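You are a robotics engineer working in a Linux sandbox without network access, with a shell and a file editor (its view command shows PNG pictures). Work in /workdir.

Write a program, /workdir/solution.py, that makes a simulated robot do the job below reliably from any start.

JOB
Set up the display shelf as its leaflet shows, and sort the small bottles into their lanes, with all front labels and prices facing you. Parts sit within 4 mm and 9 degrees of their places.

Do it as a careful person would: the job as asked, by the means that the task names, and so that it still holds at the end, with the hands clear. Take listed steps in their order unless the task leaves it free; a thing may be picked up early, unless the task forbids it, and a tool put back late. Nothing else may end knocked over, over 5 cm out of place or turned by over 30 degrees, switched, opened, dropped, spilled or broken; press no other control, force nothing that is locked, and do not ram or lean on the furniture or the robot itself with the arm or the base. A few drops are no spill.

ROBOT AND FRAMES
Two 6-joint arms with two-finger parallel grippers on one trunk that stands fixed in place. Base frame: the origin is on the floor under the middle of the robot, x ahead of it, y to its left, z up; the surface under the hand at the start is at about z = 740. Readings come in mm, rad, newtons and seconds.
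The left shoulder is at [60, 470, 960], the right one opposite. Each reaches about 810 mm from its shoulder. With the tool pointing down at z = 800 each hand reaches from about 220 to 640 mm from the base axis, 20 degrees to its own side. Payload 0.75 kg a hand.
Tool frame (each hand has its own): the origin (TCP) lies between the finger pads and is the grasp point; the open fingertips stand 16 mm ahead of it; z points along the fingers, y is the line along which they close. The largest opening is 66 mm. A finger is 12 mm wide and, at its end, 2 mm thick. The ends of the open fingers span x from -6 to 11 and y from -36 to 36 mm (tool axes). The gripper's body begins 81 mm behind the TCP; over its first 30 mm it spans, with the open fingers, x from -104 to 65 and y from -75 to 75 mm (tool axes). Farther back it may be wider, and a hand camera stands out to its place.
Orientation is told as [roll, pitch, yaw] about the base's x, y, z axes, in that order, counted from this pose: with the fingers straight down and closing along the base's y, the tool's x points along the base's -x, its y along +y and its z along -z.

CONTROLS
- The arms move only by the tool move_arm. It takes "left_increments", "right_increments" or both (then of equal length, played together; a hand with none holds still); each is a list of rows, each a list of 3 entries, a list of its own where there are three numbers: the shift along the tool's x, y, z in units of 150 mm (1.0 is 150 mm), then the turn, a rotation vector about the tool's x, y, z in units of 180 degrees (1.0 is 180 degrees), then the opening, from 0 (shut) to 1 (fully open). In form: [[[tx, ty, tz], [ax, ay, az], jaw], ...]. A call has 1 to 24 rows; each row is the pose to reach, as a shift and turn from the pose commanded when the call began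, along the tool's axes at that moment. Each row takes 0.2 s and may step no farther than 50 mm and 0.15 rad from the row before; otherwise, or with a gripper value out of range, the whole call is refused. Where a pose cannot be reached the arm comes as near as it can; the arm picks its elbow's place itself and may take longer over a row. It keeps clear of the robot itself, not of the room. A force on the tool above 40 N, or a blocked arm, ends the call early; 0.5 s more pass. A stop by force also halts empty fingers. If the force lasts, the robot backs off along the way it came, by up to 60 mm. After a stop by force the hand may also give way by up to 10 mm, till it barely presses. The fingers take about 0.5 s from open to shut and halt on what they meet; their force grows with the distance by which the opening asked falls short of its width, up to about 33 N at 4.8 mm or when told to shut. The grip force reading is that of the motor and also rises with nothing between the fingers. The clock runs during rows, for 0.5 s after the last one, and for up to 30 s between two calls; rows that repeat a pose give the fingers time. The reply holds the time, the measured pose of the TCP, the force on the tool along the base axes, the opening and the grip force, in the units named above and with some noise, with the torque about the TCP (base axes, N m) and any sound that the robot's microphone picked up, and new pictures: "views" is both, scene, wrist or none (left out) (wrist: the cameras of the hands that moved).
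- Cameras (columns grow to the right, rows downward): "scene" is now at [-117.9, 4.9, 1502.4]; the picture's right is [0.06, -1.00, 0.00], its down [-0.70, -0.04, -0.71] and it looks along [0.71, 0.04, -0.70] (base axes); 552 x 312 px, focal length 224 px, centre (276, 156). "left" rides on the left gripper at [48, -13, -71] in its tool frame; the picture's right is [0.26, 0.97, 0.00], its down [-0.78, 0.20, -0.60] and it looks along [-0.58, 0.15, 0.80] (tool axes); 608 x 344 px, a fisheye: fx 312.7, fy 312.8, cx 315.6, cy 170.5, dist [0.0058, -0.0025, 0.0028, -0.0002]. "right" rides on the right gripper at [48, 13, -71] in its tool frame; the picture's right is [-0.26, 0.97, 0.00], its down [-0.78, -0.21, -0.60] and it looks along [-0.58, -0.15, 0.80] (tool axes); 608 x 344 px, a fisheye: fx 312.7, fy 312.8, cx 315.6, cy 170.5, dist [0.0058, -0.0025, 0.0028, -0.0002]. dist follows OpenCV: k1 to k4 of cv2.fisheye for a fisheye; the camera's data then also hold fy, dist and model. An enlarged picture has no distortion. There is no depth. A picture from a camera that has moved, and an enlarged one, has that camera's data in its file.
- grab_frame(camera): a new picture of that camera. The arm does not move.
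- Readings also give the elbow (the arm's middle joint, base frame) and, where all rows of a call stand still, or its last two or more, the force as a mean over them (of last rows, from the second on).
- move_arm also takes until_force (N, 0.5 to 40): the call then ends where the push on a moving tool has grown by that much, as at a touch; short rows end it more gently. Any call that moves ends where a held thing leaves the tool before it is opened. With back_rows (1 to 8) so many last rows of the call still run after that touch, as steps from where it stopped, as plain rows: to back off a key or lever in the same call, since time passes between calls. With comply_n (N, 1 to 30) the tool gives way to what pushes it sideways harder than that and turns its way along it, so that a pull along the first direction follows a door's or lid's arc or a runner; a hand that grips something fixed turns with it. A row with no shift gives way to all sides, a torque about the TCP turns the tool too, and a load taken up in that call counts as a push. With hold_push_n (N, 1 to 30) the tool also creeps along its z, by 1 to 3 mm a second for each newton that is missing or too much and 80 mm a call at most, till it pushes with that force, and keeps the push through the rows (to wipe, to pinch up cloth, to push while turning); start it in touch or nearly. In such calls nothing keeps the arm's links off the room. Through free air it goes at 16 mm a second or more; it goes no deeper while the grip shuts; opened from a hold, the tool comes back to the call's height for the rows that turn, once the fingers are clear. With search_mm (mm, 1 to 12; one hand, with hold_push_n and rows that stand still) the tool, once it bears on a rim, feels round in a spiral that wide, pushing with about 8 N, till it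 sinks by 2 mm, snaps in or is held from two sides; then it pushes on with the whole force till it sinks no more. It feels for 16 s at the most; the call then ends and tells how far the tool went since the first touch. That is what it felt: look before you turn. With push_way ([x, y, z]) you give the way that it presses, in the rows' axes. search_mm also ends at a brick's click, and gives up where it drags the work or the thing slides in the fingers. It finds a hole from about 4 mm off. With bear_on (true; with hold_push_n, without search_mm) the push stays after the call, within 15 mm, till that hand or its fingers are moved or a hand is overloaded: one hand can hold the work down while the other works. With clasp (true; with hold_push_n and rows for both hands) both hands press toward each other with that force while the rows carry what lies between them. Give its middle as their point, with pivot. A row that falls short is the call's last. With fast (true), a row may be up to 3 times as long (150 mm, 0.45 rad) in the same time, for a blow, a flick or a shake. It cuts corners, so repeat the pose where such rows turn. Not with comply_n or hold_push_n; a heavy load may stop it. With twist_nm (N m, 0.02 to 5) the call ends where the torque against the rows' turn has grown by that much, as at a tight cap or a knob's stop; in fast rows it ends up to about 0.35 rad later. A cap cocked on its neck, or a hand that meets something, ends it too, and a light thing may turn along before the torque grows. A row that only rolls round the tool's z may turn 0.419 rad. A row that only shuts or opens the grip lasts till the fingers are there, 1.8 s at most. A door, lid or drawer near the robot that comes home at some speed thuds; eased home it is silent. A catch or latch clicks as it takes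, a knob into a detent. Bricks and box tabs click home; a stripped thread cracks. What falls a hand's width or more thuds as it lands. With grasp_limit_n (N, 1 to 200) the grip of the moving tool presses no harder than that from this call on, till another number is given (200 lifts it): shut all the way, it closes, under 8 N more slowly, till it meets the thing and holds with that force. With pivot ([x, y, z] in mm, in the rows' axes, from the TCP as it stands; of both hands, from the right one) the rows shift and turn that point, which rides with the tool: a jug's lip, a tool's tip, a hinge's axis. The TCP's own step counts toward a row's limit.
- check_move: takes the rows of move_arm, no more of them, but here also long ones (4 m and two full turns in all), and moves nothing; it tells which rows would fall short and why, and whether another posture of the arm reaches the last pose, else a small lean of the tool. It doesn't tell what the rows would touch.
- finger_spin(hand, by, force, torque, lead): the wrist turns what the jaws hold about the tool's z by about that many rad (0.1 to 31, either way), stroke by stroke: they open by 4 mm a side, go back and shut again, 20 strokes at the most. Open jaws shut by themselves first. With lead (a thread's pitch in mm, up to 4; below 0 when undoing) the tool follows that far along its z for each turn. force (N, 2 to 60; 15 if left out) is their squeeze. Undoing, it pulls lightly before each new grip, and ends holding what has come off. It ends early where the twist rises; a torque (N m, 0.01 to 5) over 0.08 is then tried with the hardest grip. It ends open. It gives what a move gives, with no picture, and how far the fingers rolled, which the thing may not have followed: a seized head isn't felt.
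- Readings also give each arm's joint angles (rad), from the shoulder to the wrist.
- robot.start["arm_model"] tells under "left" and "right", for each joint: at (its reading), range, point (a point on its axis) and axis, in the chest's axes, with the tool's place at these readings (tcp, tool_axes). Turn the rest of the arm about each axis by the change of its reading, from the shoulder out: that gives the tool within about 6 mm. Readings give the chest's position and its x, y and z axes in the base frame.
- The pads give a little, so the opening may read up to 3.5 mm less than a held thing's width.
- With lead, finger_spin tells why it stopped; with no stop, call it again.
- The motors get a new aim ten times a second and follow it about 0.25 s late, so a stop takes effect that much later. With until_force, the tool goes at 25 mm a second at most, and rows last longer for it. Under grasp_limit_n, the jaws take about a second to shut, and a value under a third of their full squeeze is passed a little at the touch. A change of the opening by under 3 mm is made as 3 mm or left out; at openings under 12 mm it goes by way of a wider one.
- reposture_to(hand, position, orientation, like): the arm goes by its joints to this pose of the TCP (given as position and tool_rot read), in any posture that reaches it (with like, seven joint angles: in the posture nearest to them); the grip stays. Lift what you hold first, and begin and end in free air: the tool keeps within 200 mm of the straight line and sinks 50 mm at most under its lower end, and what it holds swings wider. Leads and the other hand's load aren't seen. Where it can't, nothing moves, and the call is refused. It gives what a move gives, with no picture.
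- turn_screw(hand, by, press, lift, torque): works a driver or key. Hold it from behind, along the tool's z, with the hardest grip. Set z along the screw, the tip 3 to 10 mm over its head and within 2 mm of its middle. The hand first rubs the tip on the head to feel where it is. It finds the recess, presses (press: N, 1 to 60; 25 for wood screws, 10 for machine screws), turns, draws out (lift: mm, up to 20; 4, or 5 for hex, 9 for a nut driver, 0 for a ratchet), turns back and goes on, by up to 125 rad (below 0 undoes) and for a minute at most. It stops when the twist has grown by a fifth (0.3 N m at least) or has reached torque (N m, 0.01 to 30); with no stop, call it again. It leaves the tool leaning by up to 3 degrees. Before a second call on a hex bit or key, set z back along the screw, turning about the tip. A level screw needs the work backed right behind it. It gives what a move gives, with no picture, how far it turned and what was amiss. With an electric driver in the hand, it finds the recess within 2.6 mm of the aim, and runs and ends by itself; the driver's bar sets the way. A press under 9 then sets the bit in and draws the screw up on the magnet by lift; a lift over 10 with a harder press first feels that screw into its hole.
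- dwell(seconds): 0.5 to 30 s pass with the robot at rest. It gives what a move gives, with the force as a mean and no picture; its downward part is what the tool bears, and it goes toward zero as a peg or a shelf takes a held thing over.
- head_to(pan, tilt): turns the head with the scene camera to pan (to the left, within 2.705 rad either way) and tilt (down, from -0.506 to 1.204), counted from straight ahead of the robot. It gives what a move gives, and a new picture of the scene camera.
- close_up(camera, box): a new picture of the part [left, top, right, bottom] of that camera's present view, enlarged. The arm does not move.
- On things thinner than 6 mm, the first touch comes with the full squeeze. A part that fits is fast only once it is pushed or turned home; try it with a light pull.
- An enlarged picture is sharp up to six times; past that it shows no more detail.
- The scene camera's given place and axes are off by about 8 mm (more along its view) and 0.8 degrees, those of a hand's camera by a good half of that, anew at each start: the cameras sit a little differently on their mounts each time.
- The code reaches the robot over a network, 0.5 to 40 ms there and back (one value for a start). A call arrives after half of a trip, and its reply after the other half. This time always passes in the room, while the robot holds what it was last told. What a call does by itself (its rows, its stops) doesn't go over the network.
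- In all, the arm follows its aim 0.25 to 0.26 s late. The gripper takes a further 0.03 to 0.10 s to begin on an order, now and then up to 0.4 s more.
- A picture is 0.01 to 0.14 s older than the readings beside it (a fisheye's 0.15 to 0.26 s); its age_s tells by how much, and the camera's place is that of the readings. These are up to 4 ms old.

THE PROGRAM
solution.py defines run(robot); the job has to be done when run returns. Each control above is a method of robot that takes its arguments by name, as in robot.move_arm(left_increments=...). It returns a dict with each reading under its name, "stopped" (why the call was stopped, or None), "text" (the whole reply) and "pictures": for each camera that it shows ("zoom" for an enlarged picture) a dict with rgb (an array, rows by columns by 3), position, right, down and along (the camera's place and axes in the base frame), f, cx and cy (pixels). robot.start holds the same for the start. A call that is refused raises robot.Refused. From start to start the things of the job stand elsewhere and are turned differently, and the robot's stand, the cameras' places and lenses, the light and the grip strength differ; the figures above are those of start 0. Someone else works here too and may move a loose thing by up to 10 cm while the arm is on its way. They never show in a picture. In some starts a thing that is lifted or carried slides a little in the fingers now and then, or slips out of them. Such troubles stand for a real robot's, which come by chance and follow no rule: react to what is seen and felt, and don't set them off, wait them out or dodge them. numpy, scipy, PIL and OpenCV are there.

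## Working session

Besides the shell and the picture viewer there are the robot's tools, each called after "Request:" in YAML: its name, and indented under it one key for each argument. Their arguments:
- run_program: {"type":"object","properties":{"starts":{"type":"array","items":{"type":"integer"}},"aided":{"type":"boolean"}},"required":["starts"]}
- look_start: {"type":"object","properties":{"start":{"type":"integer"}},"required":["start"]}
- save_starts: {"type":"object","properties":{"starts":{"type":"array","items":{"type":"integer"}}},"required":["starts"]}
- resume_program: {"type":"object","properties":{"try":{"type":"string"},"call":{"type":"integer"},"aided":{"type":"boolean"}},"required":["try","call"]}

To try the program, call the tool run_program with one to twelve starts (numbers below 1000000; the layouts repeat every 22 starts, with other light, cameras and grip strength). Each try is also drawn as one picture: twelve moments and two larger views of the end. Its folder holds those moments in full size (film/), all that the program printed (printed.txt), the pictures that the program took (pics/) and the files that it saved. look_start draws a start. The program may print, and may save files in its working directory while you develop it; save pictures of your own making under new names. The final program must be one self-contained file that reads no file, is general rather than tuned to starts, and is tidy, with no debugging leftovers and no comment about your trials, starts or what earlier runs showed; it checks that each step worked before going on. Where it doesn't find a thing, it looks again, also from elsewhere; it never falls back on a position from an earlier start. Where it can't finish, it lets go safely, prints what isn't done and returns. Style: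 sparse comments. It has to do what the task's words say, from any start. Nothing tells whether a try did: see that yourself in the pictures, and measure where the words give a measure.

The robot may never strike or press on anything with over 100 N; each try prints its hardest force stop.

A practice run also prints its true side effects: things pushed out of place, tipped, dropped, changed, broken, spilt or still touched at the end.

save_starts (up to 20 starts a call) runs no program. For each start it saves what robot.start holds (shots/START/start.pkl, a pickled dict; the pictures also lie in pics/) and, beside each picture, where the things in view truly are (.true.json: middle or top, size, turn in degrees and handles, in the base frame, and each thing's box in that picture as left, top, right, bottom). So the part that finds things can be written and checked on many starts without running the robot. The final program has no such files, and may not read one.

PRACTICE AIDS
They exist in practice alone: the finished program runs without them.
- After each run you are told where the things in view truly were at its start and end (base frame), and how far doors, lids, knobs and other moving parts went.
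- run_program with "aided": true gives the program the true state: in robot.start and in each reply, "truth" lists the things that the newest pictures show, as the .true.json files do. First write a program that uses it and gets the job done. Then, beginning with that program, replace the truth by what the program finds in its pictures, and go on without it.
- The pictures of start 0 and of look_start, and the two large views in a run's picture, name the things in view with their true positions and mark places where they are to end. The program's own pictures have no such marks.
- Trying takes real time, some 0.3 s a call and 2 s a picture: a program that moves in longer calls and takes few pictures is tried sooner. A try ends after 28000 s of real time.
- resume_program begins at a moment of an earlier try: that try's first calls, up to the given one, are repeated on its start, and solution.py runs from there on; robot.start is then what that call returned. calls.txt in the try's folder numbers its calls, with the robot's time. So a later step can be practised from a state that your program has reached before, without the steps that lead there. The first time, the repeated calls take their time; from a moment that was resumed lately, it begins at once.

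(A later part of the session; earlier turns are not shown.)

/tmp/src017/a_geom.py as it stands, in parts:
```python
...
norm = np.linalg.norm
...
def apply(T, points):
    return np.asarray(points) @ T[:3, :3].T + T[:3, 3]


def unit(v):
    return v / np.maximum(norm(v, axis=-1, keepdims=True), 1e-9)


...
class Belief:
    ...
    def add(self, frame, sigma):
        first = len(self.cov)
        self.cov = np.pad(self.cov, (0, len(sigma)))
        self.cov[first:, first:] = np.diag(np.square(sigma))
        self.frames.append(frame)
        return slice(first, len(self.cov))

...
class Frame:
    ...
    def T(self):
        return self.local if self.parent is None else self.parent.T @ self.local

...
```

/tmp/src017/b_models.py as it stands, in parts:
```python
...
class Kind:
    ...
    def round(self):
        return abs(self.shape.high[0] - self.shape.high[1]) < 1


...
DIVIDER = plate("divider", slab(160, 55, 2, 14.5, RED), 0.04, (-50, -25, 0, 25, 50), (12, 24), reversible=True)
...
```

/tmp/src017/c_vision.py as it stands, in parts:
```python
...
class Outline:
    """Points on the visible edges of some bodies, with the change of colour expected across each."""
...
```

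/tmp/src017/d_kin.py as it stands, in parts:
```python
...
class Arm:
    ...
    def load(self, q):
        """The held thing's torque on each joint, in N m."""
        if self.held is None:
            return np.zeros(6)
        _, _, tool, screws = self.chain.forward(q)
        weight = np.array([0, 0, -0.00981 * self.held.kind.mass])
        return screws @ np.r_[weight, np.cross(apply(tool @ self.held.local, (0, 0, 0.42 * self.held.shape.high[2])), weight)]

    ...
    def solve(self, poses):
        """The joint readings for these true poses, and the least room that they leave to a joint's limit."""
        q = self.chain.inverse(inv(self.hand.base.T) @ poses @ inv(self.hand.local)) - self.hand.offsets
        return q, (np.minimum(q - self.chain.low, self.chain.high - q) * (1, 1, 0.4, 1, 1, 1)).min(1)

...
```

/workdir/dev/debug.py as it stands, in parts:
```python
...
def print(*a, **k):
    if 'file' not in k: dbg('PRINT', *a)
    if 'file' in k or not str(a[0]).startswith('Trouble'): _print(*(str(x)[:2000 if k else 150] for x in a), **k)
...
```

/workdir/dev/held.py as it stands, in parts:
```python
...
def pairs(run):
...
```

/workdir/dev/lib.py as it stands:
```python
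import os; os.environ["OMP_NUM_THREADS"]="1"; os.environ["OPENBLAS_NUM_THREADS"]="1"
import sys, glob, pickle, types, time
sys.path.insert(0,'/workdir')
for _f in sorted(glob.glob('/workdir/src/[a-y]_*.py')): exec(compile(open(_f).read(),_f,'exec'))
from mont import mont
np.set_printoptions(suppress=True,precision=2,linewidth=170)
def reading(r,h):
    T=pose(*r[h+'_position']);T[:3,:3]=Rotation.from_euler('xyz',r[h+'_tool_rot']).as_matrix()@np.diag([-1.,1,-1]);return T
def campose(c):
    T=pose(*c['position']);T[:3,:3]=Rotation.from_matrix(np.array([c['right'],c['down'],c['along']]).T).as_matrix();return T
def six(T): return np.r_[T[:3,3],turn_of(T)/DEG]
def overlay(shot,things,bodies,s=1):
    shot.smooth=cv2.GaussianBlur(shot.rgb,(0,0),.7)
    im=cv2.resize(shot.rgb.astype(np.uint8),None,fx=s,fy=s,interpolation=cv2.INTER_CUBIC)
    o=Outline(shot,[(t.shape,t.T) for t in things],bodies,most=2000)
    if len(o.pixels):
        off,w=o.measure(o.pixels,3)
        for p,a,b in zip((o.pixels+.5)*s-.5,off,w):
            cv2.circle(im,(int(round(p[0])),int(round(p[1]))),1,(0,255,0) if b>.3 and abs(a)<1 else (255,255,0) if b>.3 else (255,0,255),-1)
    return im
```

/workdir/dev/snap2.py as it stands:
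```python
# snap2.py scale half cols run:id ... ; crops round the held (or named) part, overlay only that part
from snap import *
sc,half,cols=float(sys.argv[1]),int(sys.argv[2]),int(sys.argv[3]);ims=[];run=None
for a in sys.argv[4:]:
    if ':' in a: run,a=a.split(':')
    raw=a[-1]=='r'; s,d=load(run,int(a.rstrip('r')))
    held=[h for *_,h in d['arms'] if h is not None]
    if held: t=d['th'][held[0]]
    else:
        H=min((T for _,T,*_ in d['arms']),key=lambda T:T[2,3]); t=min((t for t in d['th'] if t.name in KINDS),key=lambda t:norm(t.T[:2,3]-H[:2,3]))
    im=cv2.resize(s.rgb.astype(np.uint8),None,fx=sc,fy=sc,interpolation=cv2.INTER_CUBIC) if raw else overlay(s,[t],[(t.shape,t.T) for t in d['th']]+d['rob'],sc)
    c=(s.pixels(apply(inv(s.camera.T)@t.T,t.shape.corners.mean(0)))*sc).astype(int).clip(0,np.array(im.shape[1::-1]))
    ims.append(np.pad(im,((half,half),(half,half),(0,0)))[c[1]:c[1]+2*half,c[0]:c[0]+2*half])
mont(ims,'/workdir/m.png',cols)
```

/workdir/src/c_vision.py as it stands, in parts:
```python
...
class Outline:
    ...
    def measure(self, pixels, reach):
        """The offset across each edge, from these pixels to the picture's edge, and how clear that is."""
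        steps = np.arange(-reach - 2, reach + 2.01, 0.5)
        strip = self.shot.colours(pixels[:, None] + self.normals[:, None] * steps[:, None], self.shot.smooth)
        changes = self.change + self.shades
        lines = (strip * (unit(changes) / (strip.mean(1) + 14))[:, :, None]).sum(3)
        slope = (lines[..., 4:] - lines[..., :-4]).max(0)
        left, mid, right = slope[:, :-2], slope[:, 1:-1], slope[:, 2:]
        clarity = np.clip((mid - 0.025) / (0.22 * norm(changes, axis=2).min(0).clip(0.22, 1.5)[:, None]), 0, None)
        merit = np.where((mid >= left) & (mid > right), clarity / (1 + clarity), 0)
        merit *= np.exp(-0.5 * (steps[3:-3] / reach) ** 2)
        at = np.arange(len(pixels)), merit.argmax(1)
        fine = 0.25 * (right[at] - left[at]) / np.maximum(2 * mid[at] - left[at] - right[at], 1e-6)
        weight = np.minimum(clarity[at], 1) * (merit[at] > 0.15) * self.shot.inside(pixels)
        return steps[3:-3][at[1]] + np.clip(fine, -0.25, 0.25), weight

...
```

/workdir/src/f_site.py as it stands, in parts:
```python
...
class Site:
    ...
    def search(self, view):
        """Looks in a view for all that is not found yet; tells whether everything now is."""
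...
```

View /workdir/m.png

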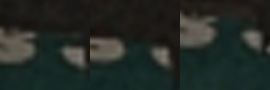

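```bash
cd /workdir/dev; rm -f ../m*.png; python3 snap2.py 2.6 165 4 017_start116:291r 291 324r 324; cp ../m.png ../m1.png; python3 snap.py 017_start116 0.8 148 149 163 164 
```

```text
(no output)
```

View /workdir/m1.png

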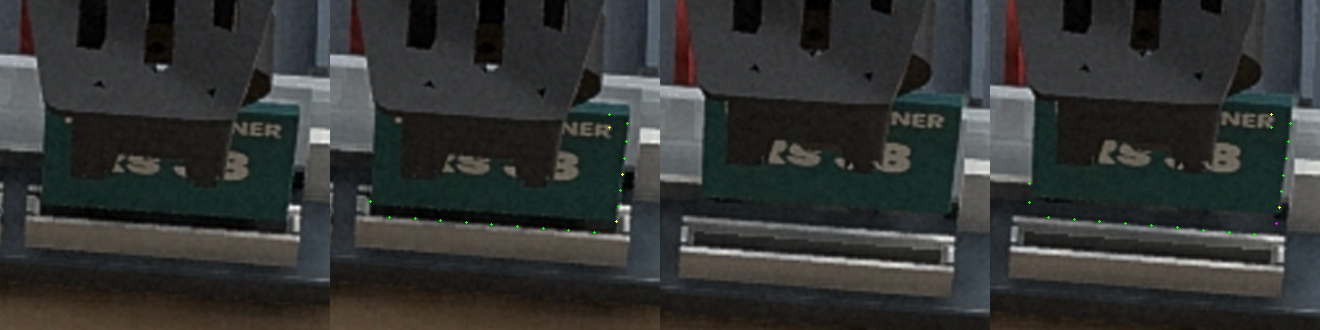

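View /workdir/m.png

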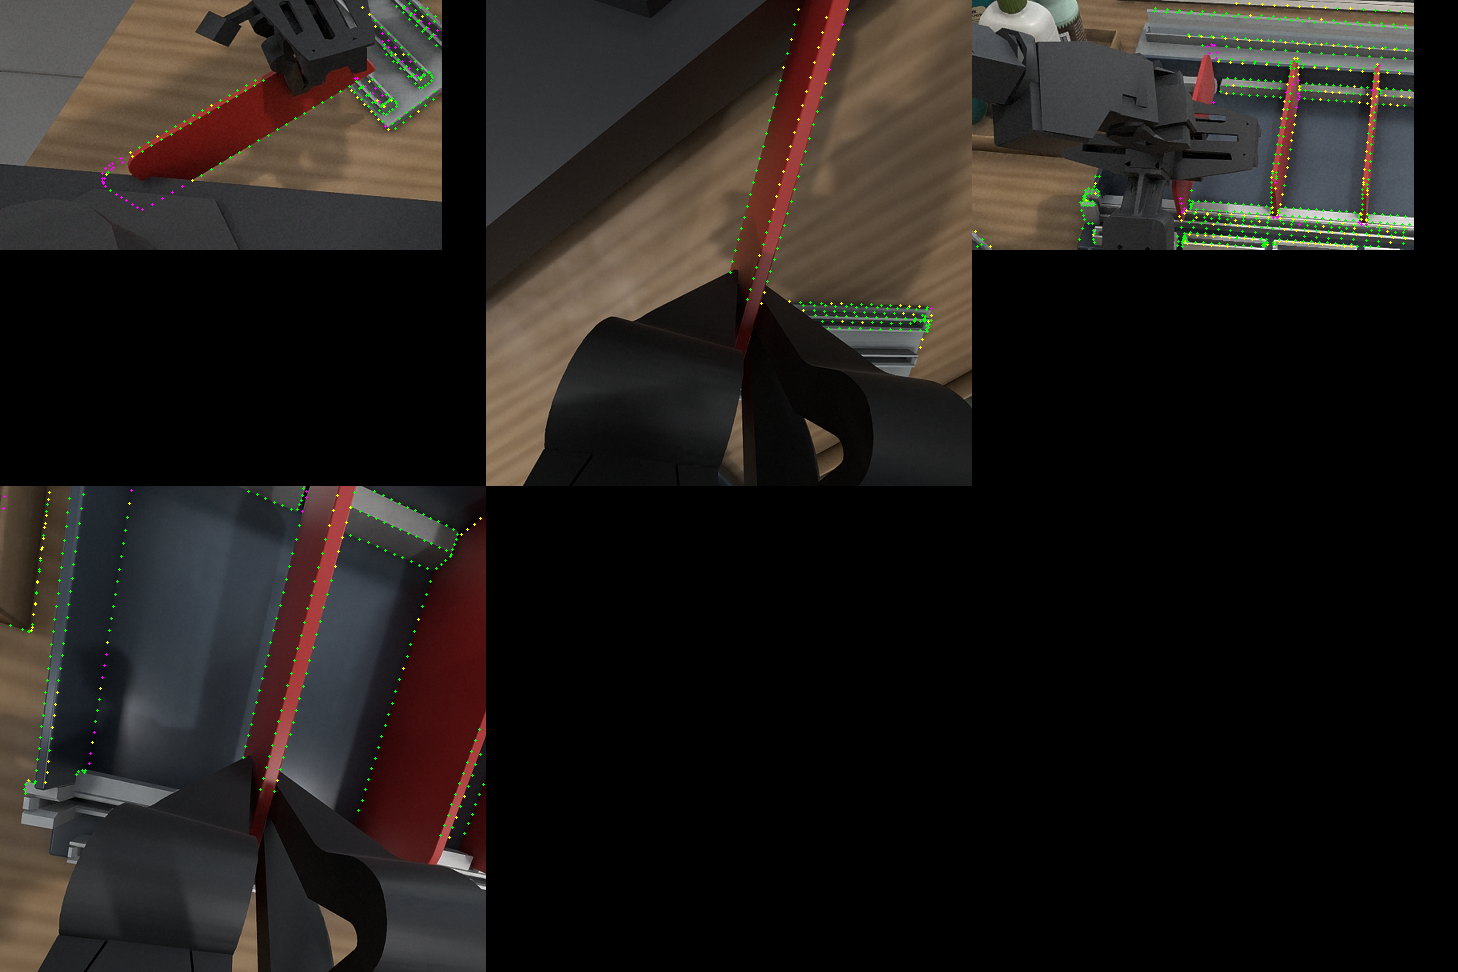

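```bash
cd /workdir/dev; cat bench.py rule.py v1.py snap.py | cut -c1-220
```

```text
from held import *
def trials(run,i,k,T,slide):
    s=S(); s.belief=B=Belief(); a,da=load(run,i,B); b,d=load(run,i+1,B); s.rob={a.camera:da['rob'],b.camera:d['rob']}; s.log=[]
    H=[x[1] for x in d['arms'] if x[0]==d['name']][0]
    p=Part(B,KINDS[d['things'][k][0]],pose(z=slide)@T,np.zeros(6)); s.th=d['th']; s.th[k]=p; C=inv(p.T)@H@about("y",np.arctan2(-H[2,0],-H[2,2]))
    p.loosen(spread(.6,.4,1,.4,.8,.3),C); sv=B.save(); out=[]
    for order in (1,-1):
        for reach in (0,1,3):
            p.loosen(SLIDE*reach,C); sh=[s.fit(x,[p],.52) for x in [a,b][::order]][::order]
            out.append([np.nan if v is None else v for v in sh]+[norm(apply(p.T,foot_of(p))-apply(T,foot_of(p)),axis=1).max()]); B.restore(sv)
    return np.reshape(out,(2,3,3))
if __name__=='__main__':
    if not os.path.exists('held2.pkl'):
        P=[x for r in (88,105,107,90) for x in pairs('016_start%d'%r)]
        nm=[pickle.load(open(f'/workdir/runs/{x[0]}/snap/{x[1]+1}.pkl','rb'))['things'][x[2]][0] for x in P]
        P=[(n,x) for j,(n,x) in enumerate(zip(nm,P)) if j%(1 if 'toilet cleaner t' in n else 3)==0 and KINDS[n].cap is None]; pickle.dump(P,open('held2.pkl','wb'))
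    P=pickle.load(open('held2.pkl','rb'))
    if len(sys.argv)>2: exec(open(sys.argv[2]).read())
    pickle.dump(([n for n,_ in P],np.array([[trials(*x,sl) for sl in (0,7,16)] for _,x in P])),open(sys.argv[1],'wb')); print(len(P))
import pickle,sys,numpy as np,warnings; warnings.simplefilter('ignore')
def pick(r,margin,hand):
    best,e,h0=0,99,r[0,1]; views=np.isfinite(r[0,:2]).sum()
    if not views: return r[0,2]
    for j,(reach,need) in enumerate(((0,.3),(1,.55),(3,.6))):
        sh=np.nansum(r[j,:2])/max(views,np.isfinite(r[j,:2]).sum())
        if sh>max(need,best+margin[j]) and not (j and r[j,1]<h0+hand): best,e=sh,r[j,2]
        if best>.92-.2*reach: break
    return e
for f in sys.argv[1:]:
    N,R=pickle.load(open(f,'rb')); print(f,len(N),'median shares',np.nanmedian(R[:,0,0,0,:2],0).round(2),np.nanpercentile(R[:,0,0,0,:2],5,0).round(2))
    for o0,o1 in ((0,0),(1,0),(1,1)):
      for margin,hand in (((0,.03,.09),-1),((0,.07,.12),-1),((0,.03,.09),.04)):
        E=np.array([[pick(np.vstack([r[o0,:1],r[o1,1:]]),margin,hand) for r in x] for x in R]); print('  ',o0,o1,margin,hand,'>2.5:',(E>2.5).sum(0),'>5:',(E>5).sum(0))
import inspect,textwrap
src=textwrap.dedent(inspect.getsource(Outline.measure)).replace("    return steps[3:-3]","""    tint = self.change - self.change.mean(1, keepdims=True)
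    seen = log_colour(strip[at[0], at[1] + 6]) - log_colour(strip[at])
    weight = weight * np.clip(1.3 - np.maximum(0.25 * norm(tint, axis=1) - (seen * unit(tint)).sum(1), 0) / 0.15, 0, 1)
    return steps[3:-3]""")
exec(src); Outline.measure=measure
from lib import *
KINDS={k.name:k for k in [DIVIDER,GUARD,*TICKETS,*BOTTLES]}
KINDS.update({k.name.split()[0]+' ticket':k for k in TICKETS})
def shape_of(n): return KINDS[n].shape if n in KINDS else stand_shape(*STANDS[n]) if n in STANDS else {'shelf':SHELF,'leaflet':LEAFLET}.get(n,TRAY)
def load(run,i,B=None):
    d=pickle.load(open(f'/workdir/runs/{run}/snap/{i}.pkl','rb'));B=B or Belief()
    s=Shot(dict(rgb=cv2.imread(f'/workdir/runs/{run}/snap/{i}.png')[...,::-1],f=d['f'],cx=d['centre'][0]+.5,cy=d['centre'][1]+.5),Frame(B,d['cam'],spread(.3,.3,.3,.05,.05,.05),name=d['name']))
    d['th']=[types.SimpleNamespace(name=n,T=T,shape=shape_of(n)) for n,T in d['things']]
    d['rob']=[]
    for side,T,w,bs,held in d['arms']: d['rob']+=[(finger_shape(w),T)]+([] if side==d['name'] else list(zip((PALM,LINK,LINK),bs)))
    return s,d
if __name__=='__main__':
    ims=[];sc=float(sys.argv[2])
    for a in sys.argv[3:]:
        s,d=load(sys.argv[1],int(a.rstrip('r')))
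        ims.append(cv2.resize(s.rgb.astype(np.uint8),None,fx=sc,fy=sc,interpolation=cv2.INTER_AREA) if a[-1]=='r' else overlay(s,d['th'],[(t.shape,t.T) for t in d['th']]+d['rob'],sc))
    mont(ims,'/workdir/m.png',min(len(ims),max(1,int(1900/(608*sc)))))
```

```bash
cd /workdir/dev; cat held.py | cut -c1-240; python3 rule.py b0.pkl b1.pkl | grep -E "pkl|^   0 0"
```

```text
from snap import *
import lib
def pairs(run):
    ids=sorted(int(os.path.basename(f)[:-4]) for f in glob.glob(f'/workdir/runs/{run}/snap/*.pkl')); out=[]
    for i in ids:
        if i+1 not in ids: continue
        d=pickle.load(open(f'/workdir/runs/{run}/snap/{i+1}.pkl','rb')); h=[h for *_,h in d['arms'] if h is not None]
        if d['name']=='scene' or not h: continue
        def err(n,T):
            c=apply(T,(0,0,shape_of(n).high[2]/2)); ts=[t for t in d['truth'] if n.split()[0] in t['name'] and ('ticket' in t['name'])==('ticket' in n)]
            if not ts: return None,None
            t=min(ts,key=lambda t:norm(c-t['centre'])); return c-t['centre'],t
        offs=[err(n,T)[0] for k,(n,T) in enumerate(d['things']) if n in KINDS and KINDS[n].cap is None and k!=h[0]]
        off=np.median([o for o in offs if o is not None and norm(o)<20],0); n,T=d['things'][h[0]]; e,t=err(n,T)
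        if e is None or norm(e-off)>12 or abs(lean_of(T)/DEG-t['tilt'])>2 or t['tilt']>2.5: continue
        out.append((run,i,h[0],pose(*(off-e)*(norm(e-off)>1.6))@T))
    return out
class S(Site):
    def __init__(s): pass
    def bodies(s,camera,but=None): return [(t.shape,t.T) for t in s.th if t is not but]+s.rob[camera]
    def fit(s,shot,things,least=.45): r=Site.fit(s,shot,things,least); s.log.append(r); return r
def trial(run,i,k,T,slide):
    s=S(); s.belief=B=Belief(); a,da=load(run,i,B); b,d=load(run,i+1,B); s.rob={a.camera:da['rob'],b.camera:d['rob']}; s.log=[]
    H=[x[1] for x in d['arms'] if x[0]==d['name']][0]
    p=Part(B,KINDS[d['things'][k][0]],pose(z=slide)@T,np.zeros(6)); s.th=d['th']; s.th[k]=p; s.parts=[t for t in s.th if t.name in KINDS]; C=inv(p.T)@H@about("y",np.arctan2(-H[2,0],-H[2,2]))
    p.loosen(spread(.6,.4,1,.4,.8,.3),C); ok=s.spot([a,b],p,SLIDE,C)
    return ok,norm(apply(p.T,foot_of(p))-apply(T,foot_of(p)),axis=1).max(),s.log,p.name
if __name__=='__main__':
    if not os.path.exists('held.pkl'): pickle.dump([x for r in ('014_start0','014_start1','014_start3','014_start5') for x in pairs(r)],open('held.pkl','wb'))
    P=pickle.load(open('held.pkl','rb'))[::int(sys.argv[1])]
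    for slide in map(float,sys.argv[2:]):
        R={}
        for x in P:
            r=trial(*x,slide); R.setdefault(r[3],[]).append((x,r))
        for n,v in R.items():
            q=lambda j:np.percentile([r[2][j] for _,r in v if r[2][j] is not None] or [0],(5,50)).round(2)
            print(slide,n,len(v),'scene',q(0),'hand',q(1),'lost',[x[0][-1]+':%d'%x[1] for x,r in v if not r[0]][:6],'bad',[x[0][-1]+':%d=%.0f'%(x[1],r[1]) for x,r in v if r[0] and r[1]>3][:8],sum(r[1]>3 for x,r in v))
b0.pkl 92 median shares [0.93 0.89] [0.83 0.49]
   0 0 (0, 0.03, 0.09) -1 >2.5: [ 8 38 33] >5: [ 3 12 15]
   0 0 (0, 0.07, 0.12) -1 >2.5: [ 7 52 32] >5: [ 3 21 15]
   0 0 (0, 0.03, 0.09) 0.04 >2.5: [ 8 48 33] >5: [ 3 14 17]
b1.pkl 92 median shares [0.88 0.79] [0.65 0.29]
   0 0 (0, 0.03, 0.09) -1 >2.5: [ 5 35 32] >5: [ 2 13 16]
   0 0 (0, 0.07, 0.12) -1 >2.5: [ 3 52 32] >5: [ 2 20 16]
   0 0 (0, 0.03, 0.09) 0.04 >2.5: [ 5 46 32] >5: [ 2 14 17]
```

```bash
cd /workdir/dev; python3 - <<'EOF'
from bench import *
P=[x for r in ('016_start88','016_start105','016_start107','016_start90','017_start116','017_start96','017_start125','017_start128') for x in pairs(r)]
nm=[pickle.load(open(f'/workdir/runs/{x[0]}/snap/{x[1]+1}.pkl','rb'))['things'][x[2]][0] for x in P]
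P=[(n,x) for j,(n,x) in enumerate(zip(nm,P)) if j%(1 if 'toilet cleaner t' in n and x[3][2,3]<792 and x[3][0,3]>370 else 5)==0 and KINDS[n].cap is None]; pickle.dump(P,open('held2.pkl','wb')); print(len(P))
EOF
sed -i 's/for order in (1,-1):/for order in (1,):/; s/(2,3,3)/(1,3,3)/' bench.py
cat > rule.py <<'EOF'
import pickle,sys,numpy as np,warnings; warnings.simplefilter('ignore')
def pick(r,margin,hand):
    best,e,h0=0,99,r[0,1]; views=np.isfinite(r[0,:2]).sum()
    if not views: return r[0,2]
    for j,(reach,need) in enumerate(((0,.3),(1,.55),(3,.6))):
        sh=np.nansum(r[j,:2])/max(views,np.isfinite(r[j,:2]).sum())
        if sh>max(need,best+margin[j]) and not (j and r[j,1]<h0+hand): best,e=sh,r[j,2]
        if best>.92-.2*reach: break
    return e
for f in sys.argv[1:]:
    N,R=pickle.load(open(f,'rb')); print(f,len(N),'median shares',np.nanmedian(R[:,0,0,0,:2],0).round(2),np.nanpercentile(R[:,0,0,0,:2],5,0).round(2)); N=np.array([n[:3] for n in N])
    for margin,hand in (((0,.03,.09),-1),((0,.03,.09),-.03)):
        E=np.array([[pick(r[0],margin,hand) for r in x] for x in R]); print('  ',hand,'>2.5:',(E>2.5).sum(0),'>4.5:',(E>4.5).sum(0),*['%s/%d%s'%(n,(N==n).sum(),(E[N==n]>4.5).sum(0)) for n in sorted(set(N))])
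EOF
cat > v2.py <<'EOF'
import inspect,textwrap
src=textwrap.dedent(inspect.getsource(Outline.measure)).replace("    changes = self.change + self.shades","""    grey = self.change.mean(1, keepdims=True)
    tint = self.change - grey
    changes = tint + (grey + self.shades) * np.clip(2 - norm(tint, axis=1, keepdims=True) / 0.3, 0.1, 1)""")
exec(src); Outline.measure=measure
EOF
time (python3 bench.py b0.pkl & python3 bench.py b2.pkl v2.py; wait); python3 rule.py b0.pkl b2.pkl
```

```text
132
132
132
b0.pkl 132 median shares [0.93 0.88] [0.77 0.49]
   -1 >2.5: [15 55 50] >4.5: [ 7 32 34] bat/8[1 1 1] ble/10[1 2 1] div/35[3 8 7] flo/8[0 3 1] fro/8[0 3 1] toi/63[ 2 15 23]
   -0.03 >2.5: [15 56 50] >4.5: [ 6 33 34] bat/8[1 1 1] ble/10[1 2 1] div/35[3 8 7] flo/8[0 3 1] fro/8[0 3 1] toi/63[ 1 16 23]
b2.pkl 132 median shares [0.93 0.84] [0.84 0.36]
   -1 >2.5: [14 52 50] >4.5: [ 7 33 33] bat/8[1 1 1] ble/10[1 2 1] div/35[3 8 8] flo/8[0 3 1] fro/8[0 4 1] toi/63[ 2 15 21]
   -0.03 >2.5: [14 53 50] >4.5: [ 7 34 33] bat/8[1 1 1] ble/10[1 2 1] div/35[3 8 8] flo/8[0 3 1] fro/8[0 4 1] toi/63[ 2 16 21]
real	1m21.471s
user	2m34.858s
sys	0m5.867s
```

```bash
cd /workdir/dev; cat > show.py <<'EOF'
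import sys; f=sys.argv[1]; del sys.argv[1:]
from rule import *
N,R=pickle.load(open(f,'rb')); P=pickle.load(open('held2.pkl','rb'))
for n,(_,x),r in zip(N,P,R):
    for s in (0,1):
        if pick(r[s,0],(0,.03,.09),-1)>4.5:
            print(n[:3],x[0][:3]+x[0][9:],x[1],x[3][:3,3].round().astype(int),'s',s,' | '.join('%.2f %.2f %.0f'%tuple(v) for v in r[s,0]).replace('0.','.'),'  truth %.2f %.2f'%tuple(r[0,0,0,:2])); break
EOF
python3 show.py b2.pkl
```

```text
div 01688 77 [355 180 841] s 0 nan .26 0 | nan .62 11 | nan .65 13   truth nan 0.26
div 01688 108 [320 251 781] s 1 .93 .30 8 | .94 .30 7 | .95 .29 8   truth 0.92 0.32
div 01688 139 [289 261 780] s 1 .90 .11 8 | .91 .14 10 | .92 .12 10   truth 0.89 0.32
toi 01688 227 [424  13 758] s 1 .71 .73 6 | .60 .89 4 | .66 .89 4   truth 0.94 0.87
toi 01688 253 [422 168 772] s 0 .86 .41 1 | .86 .40 3 | .88 .78 5   truth 0.86 0.41
flo 01688 338 [425 -64 769] s 1 .58 .72 7 | .82 .53 6 | nan .93 9   truth 0.98 0.86
div 016105 104 [486 -61 772] s 1 .56 .85 5 | nan .90 5 | nan .87 6   truth nan 0.90
toi 016105 253 [375 135 785] s 1 .84 .70 4 | .79 .82 6 | .79 .78 6   truth 0.90 0.88
ble 016105 356 [372 -22 771] s 1 .77 .88 6 | .75 .95 0 | .77 .94 2   truth 0.97 0.95
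fro 016107 221 [398  73 775] s 1 .94 .61 5 | .61 .67 5 | .97 .88 0   truth 0.97 0.78
toi 016107 257 [372  33 758] s 1 .59 .71 6 | .58 .75 4 | nan .71 5   truth nan 0.89
div 01690 111 [377 474 824] s 0 .90 .42 2 | .95 .47 8 | .98 .47 10   truth 0.90 0.42
fro 01690 201 [413 176 800] s 1 .88 .69 4 | .97 .76 5 | .97 .74 6   truth 0.98 0.86
toi 01690 241 [387 294 756] s 1 .54 .24 7 | .84 nan 3 | .62 .29 4   truth 0.85 0.10
bat 01690 260 [302 -79 818] s 0 nan .61 0 | nan .83 6 | nan .85 7   truth nan 0.61
ble 01690 292 [ 342 -166  824] s 0 .82 .65 3 | .88 .70 6 | .89 .66 7   truth 0.82 0.65
flo 01690 357 [387  61 773] s 1 nan .78 5 | nan .92 5 | nan .91 1   truth 0.99 0.91
toi 017116 301 [389   4 756] s 1 nan .73 6 | nan .38 7 | nan nan 7   truth nan 0.81
toi 017116 304 [389   3 788] s 1 .82 .55 5 | .83 .27 9 | .83 .39 10   truth 0.85 0.55
toi 017116 314 [388   5 774] s 1 .81 .80 6 | .91 .73 3 | .92 .74 3   truth 0.87 0.66
toi 017116 318 [391   8 767] s 1 nan .48 6 | nan .53 5 | nan .51 7   truth 0.97 0.52
toi 017116 324 [389   2 787] s 1 .73 .55 5 | .81 .45 8 | .82 .46 9   truth 0.84 0.57
toi 017116 327 [389   1 774] s 1 .81 .82 6 | .81 .62 8 | .82 .63 9   truth 0.84 0.69
toi 017116 361 [388 238 771] s 0 nan .68 0 | nan .87 5 | nan .94 6   truth nan 0.68
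flo 017116 441 [ 374 -151  779] s 1 .78 .77 5 | .82 .75 9 | .88 .97 1   truth 0.86 0.97
div 01796 171 [396 332 749] s 1 .72 .89 5 | .68 .92 3 | .69 .93 3   truth 0.94 0.90
fro 01796 322 [407  11 774] s 1 .93 .86 5 | .53 .88 4 | nan .72 5   truth 0.98 0.93
toi 01796 354 [382 127 771] s 1 .64 .52 7 | .73 .88 5 | .73 .88 6   truth 0.83 0.78
div 017125 74 [443 437 779] s 1 .92 .15 7 | .93 .15 7 | .96 .15 9   truth 0.90 0.23
div 017125 95 [546  28 757] s 0 nan .56 1 | nan .86 5 | nan .90 4   truth nan 0.56
fro 017125 190 [457 107 773] s 1 .97 .46 6 | .98 .51 4 | .98 nan 4   truth 0.98 nan
toi 017128 257 [428   3 780] s 1 nan .77 6 | nan .77 1 | nan .80 1   truth 0.97 0.79
toi 017128 270 [429 235 757] s 1 nan .86 6 | nan .86 1 | nan .89 1   truth nan 0.89
```

```bash
cd /workdir/dev; python3 - <<'EOF'
from snap import *
def plane(run,i,p,q):
    s,d=load(run,i); R=[]
    for x in (p,q): R.append(s.camera.T[:3,:3]@np.r_[(np.array(x)/.8-s.centre)/s.f,1])
    n=unit(np.cross(*R)); return n,n@s.camera.T[:3,3],s.camera.T[:3,3],R
a=plane('017_start116',148,(0,165),(441,196)); b=plane('017_start116',149,(0,252),(310,20)); c=plane('017_start116',149,(0,337),(290,100))
for y in (450,550): print(np.linalg.solve([a[0],b[0],[0,1,0]],[a[1],b[1],y]))
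for r in c[3]: print('low edge at table', c[2]+r*(740-c[2][2])/r[2])
for z in (820,840,860,895):
  print(z,[ (a[2]+r*(z-a[2][2])/r[2]).round() for r in a[3]],[ (b[2]+r*(z-b[2][2])/r[2]).round() for r in b[3]])
s,d=load('017_start116',149); k=[h for *_,h in d['arms'] if h is not None][0]; print(apply(d['things'][k][1],DIVIDER.shape.corners)[::1][:4])
im=cv2.imread('/workdir/runs/017_start116/film/'+sorted(os.listdir('/workdir/runs/017_start116/film'))[1]); print(os.listdir('/workdir/runs/017_start116/film')[:20],im.shape)
EOF
rm -f ../m*.png; cp ../start0/pics/000_scene.png ../m.png
```

```text
[188.36 450.   825.39]
[189.07 550.   820.64]
low edge at table [201.   216.82 740.  ]
low edge at table [190.57 495.61 740.  ]
820 [array([188., 610., 820.]), array([193., 292., 820.])] [array([184., 326., 820.]), array([187., 481., 820.])]
840 [array([179., 592., 840.]), array([184., 283., 840.])] [array([191., 340., 840.]), array([194., 470., 840.])]
860 [array([170., 574., 860.]), array([175., 275., 860.])] [array([197., 354., 860.]), array([200., 459., 860.])]
895 [array([155., 543., 895.]), array([159., 260., 895.])] [array([209., 378., 895.]), array([211., 439., 895.])]
[[174.15 504.56 806.4 ]
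 [168.62 509.06 860.94]
 [277.65 384.27 826.83]
 [272.12 388.77 881.37]]
['09_941s.png', '11_1333s.png', '06_473s.png', '01_30s.png', '08_804s.png', '07_649s.png', '04_224s.png', '02_91s.png', '00_0s.png', '05_309s.png', '10_1165s.png', '03_134s.png'] (400, 640, 3)
```

View /workdir/m.png

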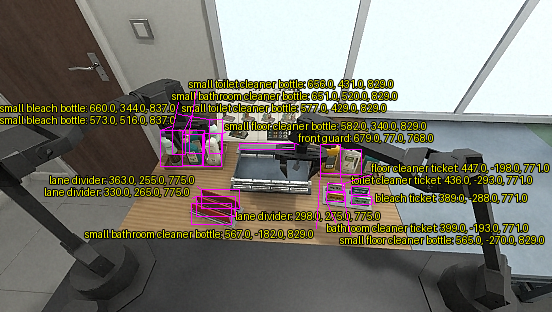

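```bash
cd /workdir; grep -h -B0 "release" runs/017*/log.txt | python3 -c "
import sys,re,numpy as np
R=np.array([[float(x) for x in re.findall(r'-?\d+\.\d*',l.split('release')[1])] for l in sys.stdin])
P=R[(R[:,0]!=R[:,3])|(R[:,2]!=R[:,5])]; z=P[:,[2,5]]
print(len(P),'max z',np.sort(z.max(1))[-8:],'min z',np.sort(z.min(1))[:8],'mean',np.sort(z.mean(1))[-6:],'across',np.sort(np.abs(P[:,[0,3]]).max(1))[-5:],'along',np.sort(np.abs(P[:,1]))[-6:])"
cat dev/bias.py | cut -c1-250; python3 - <<'EOF'
import re,glob,numpy as np
np.set_printoptions(precision=2,suppress=True)
D={}
for f in glob.glob('/workdir/runs/017*/log.txt'):
    for l in open(f):
        if 'CARRY' in l: shelf=' 757' in l
        if ' release' in l: r=[float(x) for x in re.findall(r'-?\d+\.\d*',l.split('release')[1])]
        if 'DONE' in l and shelf and re.search(r'(cleaner|bleach) \[',l):
            d=[float(x) for x in re.findall(r'-?\d+\.\d*',l.split('DONE')[1])][:6]; D.setdefault(l.split()[3],[]).append(r[:2]+d[:2])
for k,v in D.items():
    v=np.array(v); print(k,len(v),'at release',v[:,:2].mean(0),v[:,:2].std(0),'after',v[:,2:].mean(0),v[:,2:].std(0),'change sd',(v[:,2:]-v[:,:2]).std(0),np.sort(np.hypot(*v[:,2:].T))[-3:])
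EOF
cd dev; python3 bias.py $(cd ../runs; ls -d 017*)
```

```text
from snap import *
from collections import defaultdict
B=defaultdict(list)
for run in sys.argv[1:]:
    ids=sorted(int(os.path.basename(f)[:-4]) for f in glob.glob(f'/workdir/runs/{run}/snap/*.pkl')); ids=[i for i in ids if i<9000]
    d=pickle.load(open(f'/workdir/runs/{run}/snap/{ids[-1]}.pkl','rb')); S=dict(d['things'])['shelf']
    tr={}
    for i in ids[-3:]:
        for t in pickle.load(open(f'/workdir/runs/{run}/snap/{i}.pkl','rb'))['truth']: tr[tuple(t['centre'])]=t
    tr=list(tr.values()); tk=[t['centre'][:2] for t in tr if 'ticket' in t['name']]
    g=np.array([t['centre'][:2] for t in tr if 'guard' in t['name']][0]); O=np.array([np.round((g[0]-8)/50)*50+8,np.round((g[1]-15)/50)*50+15])
    for n,T in d['things']:
        if n not in KINDS: continue
        L=inv(S)@T; c=apply(L,(0,0,KINDS[n].shape.high[2]/2))[:2]
        t=min(tr,key=lambda t:norm(t['centre'][:2]-O-c))
        if norm(t['centre'][:2]-O-c)<8: B[n if 'ticket' not in n else 'ticket'].append(np.r_[c+O-t['centre'][:2],(yaw_of(L)/DEG-t['yaw'])%180-90])
for n,v in B.items(): print(n,len(v),'est-true mean',np.mean(v,0),'sd',np.std(v,0))
print(tr[0])
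toilet 19 at release [ 0.81 -0.38] [0.6  0.38] after [ 0.68 -0.68] [0.68 0.94] change sd [0.53 0.88] [2.1  2.2  2.98]
bathroom 18 at release [0.64 0.06] [0.6  0.72] after [0.28 0.06] [0.68 0.84] change sd [0.54 0.37] [1.46 1.51 2.24]
bleach 18 at release [ 0.42 -0.13] [0.81 0.82] after [0.33 0.  ] [0.69 0.78] change sd [0.43 0.27] [1.3  1.53 1.62]
floor 18 at release [0.41 0.43] [0.62 0.73] after [0.92 0.5 ] [0.84 0.86] change sd [0.6  0.41] [2.21 2.26 2.4 ]
bathroom cleaner 12 est-true mean [-1.5  -0.02  0.41] sd [0.63 0.37 0.45]
toilet cleaner 12 est-true mean [-0.72 -0.69 -1.79] sd [0.53 0.49 0.87]
bleach 12 est-true mean [-0.14  0.2   0.11] sd [0.37 0.28 1.04]
floor cleaner 12 est-true mean [-0.62  0.25 -0.82] sd [0.33 0.45 0.52]
divider 18 est-true mean [ 0.05 -0.07  0.09] sd [1.08 0.32 0.1 ]
ticket 24 est-true mean [-0.04 -0.16 -0.03] sd [0.29 0.45 0.19]
front guard 6 est-true mean [-0.04  0.1   0.  ] sd [0.18 0.34 0.03]
{'name': 'lane divider', 'centre': [495.0, -63.0, 783.0], 'size': [160.0, 4.0, 55.0], 'yaw': -180.0, 'tilt': 0, 'foot_top_z': [756.0, 811.0]}Traceback (most recent call last):
  File "<string>", line 3, in <module>
    R=np.array([[float(x) for x in re.findall(r'-?\d+\.\d*',l.split('release')[1])] for l in sys.stdin])
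                                                            ~~~~~~~~~~~~~~~~~~^^^
IndexError: list index out of range
```

```bash
cd /workdir; grep -h "release" runs/017*/log.txt | python3 -c "
import sys,re,numpy as np
R=np.array([[float(x) for x in re.findall(r'-?\d+\.\d*',l.split('release')[1])] for l in sys.stdin])
P=R[(R[:,0]!=R[:,3])|(R[:,2]!=R[:,5])]; z=P[:,[2,5]]
print(len(P),'max z',np.sort(z.max(1))[-8:],'min z',np.sort(z.min(1))[:8],'mean',np.sort(z.mean(1))[-6:],'across',np.sort(np.abs(P[:,[0,3]]).max(1))[-5:],'along',np.sort(np.abs(P[:,1]))[-6:])"
# free moves with a large miss (possible bumps)
for r in runs/01[67]*; do grep -H " go " $r/log.txt | grep -v "F\[" | python3 -c "
import sys,re,numpy as np
seen=set()
for l in sys.stdin:
    v=[float(x) for x in re.findall(r'-?\d+\.\d*',l.split(' go ')[1])]
    if (np.hypot(v[3],v[4])>5 or np.abs(v[6:9]).max()>1.5) and v[2]<1000 and l not in seen: seen.add(l); print(l[5:8]+l[14:].split('/')[0],l.split('[')[1].split()[0],np.array(v).round().astype(int).tolist())"; done | head -40
```

```text
58 max z [0.4 0.4 0.6 0.8 1.2 1.8 2.6 4.8] min z [-3.6 -3.  -2.7 -2.4 -2.4 -2.4 -2.3 -2.2] mean [0.35 0.7  0.9  1.   1.05 4.3 ] across [1.1 1.2 1.2 1.4 1.5] along [2.8 3.1 3.2 3.2 3.3 3.4]
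01688 176 [448, 193, 879, 6, 0, 6, 0, -1, 0, 3]
01690 232 [384, 314, 858, 4, 0, 5, 0, -2, 0, 3]
01696 213 [404, 122, 884, 7, -6, 21, -1, -3, 0, 3]
01696 216 [406, 123, 837, 4, -3, 13, -1, -2, 0, 3]
017116 147 [252, 407, 858, 5, -3, 2, -1, -2, -1, 3]Traceback (most recent call last):
  File "<string>", line 6, in <module>
    if (np.hypot(v[3],v[4])>5 or np.abs(v[6:9]).max()>1.5) and v[2]<1000 and l not in seen: seen.add(l); print(l[5:8]+l[14:].split('/')[0],l.split('[')[1].split()[0],np.array(v).round().astype(int).tolist())
                 ~^^^
IndexError: list index out of range
Traceback (most recent call last):
  File "<string>", line 6, in <module>
    if (np.hypot(v[3],v[4])>5 or np.abs(v[6:9]).max()>1.5) and v[2]<1000 and l not in seen: seen.add(l); print(l[5:8]+l[14:].split('/')[0],l.split('[')[1].split()[0],np.array(v).round().astype(int).tolist())
                 ~^^^
IndexError: list index out of range
Traceback (most recent call last):
  File "<string>", line 6, in <module>
    if (np.hypot(v[3],v[4])>5 or np.abs(v[6:9]).max()>1.5) and v[2]<1000 and l not in seen: seen.add(l); print(l[5:8]+l[14:].split('/')[0],l.split('[')[1].split()[0],np.array(v).round().astype(int).tolist())
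                 ~^^^
IndexError: list index out of range
```

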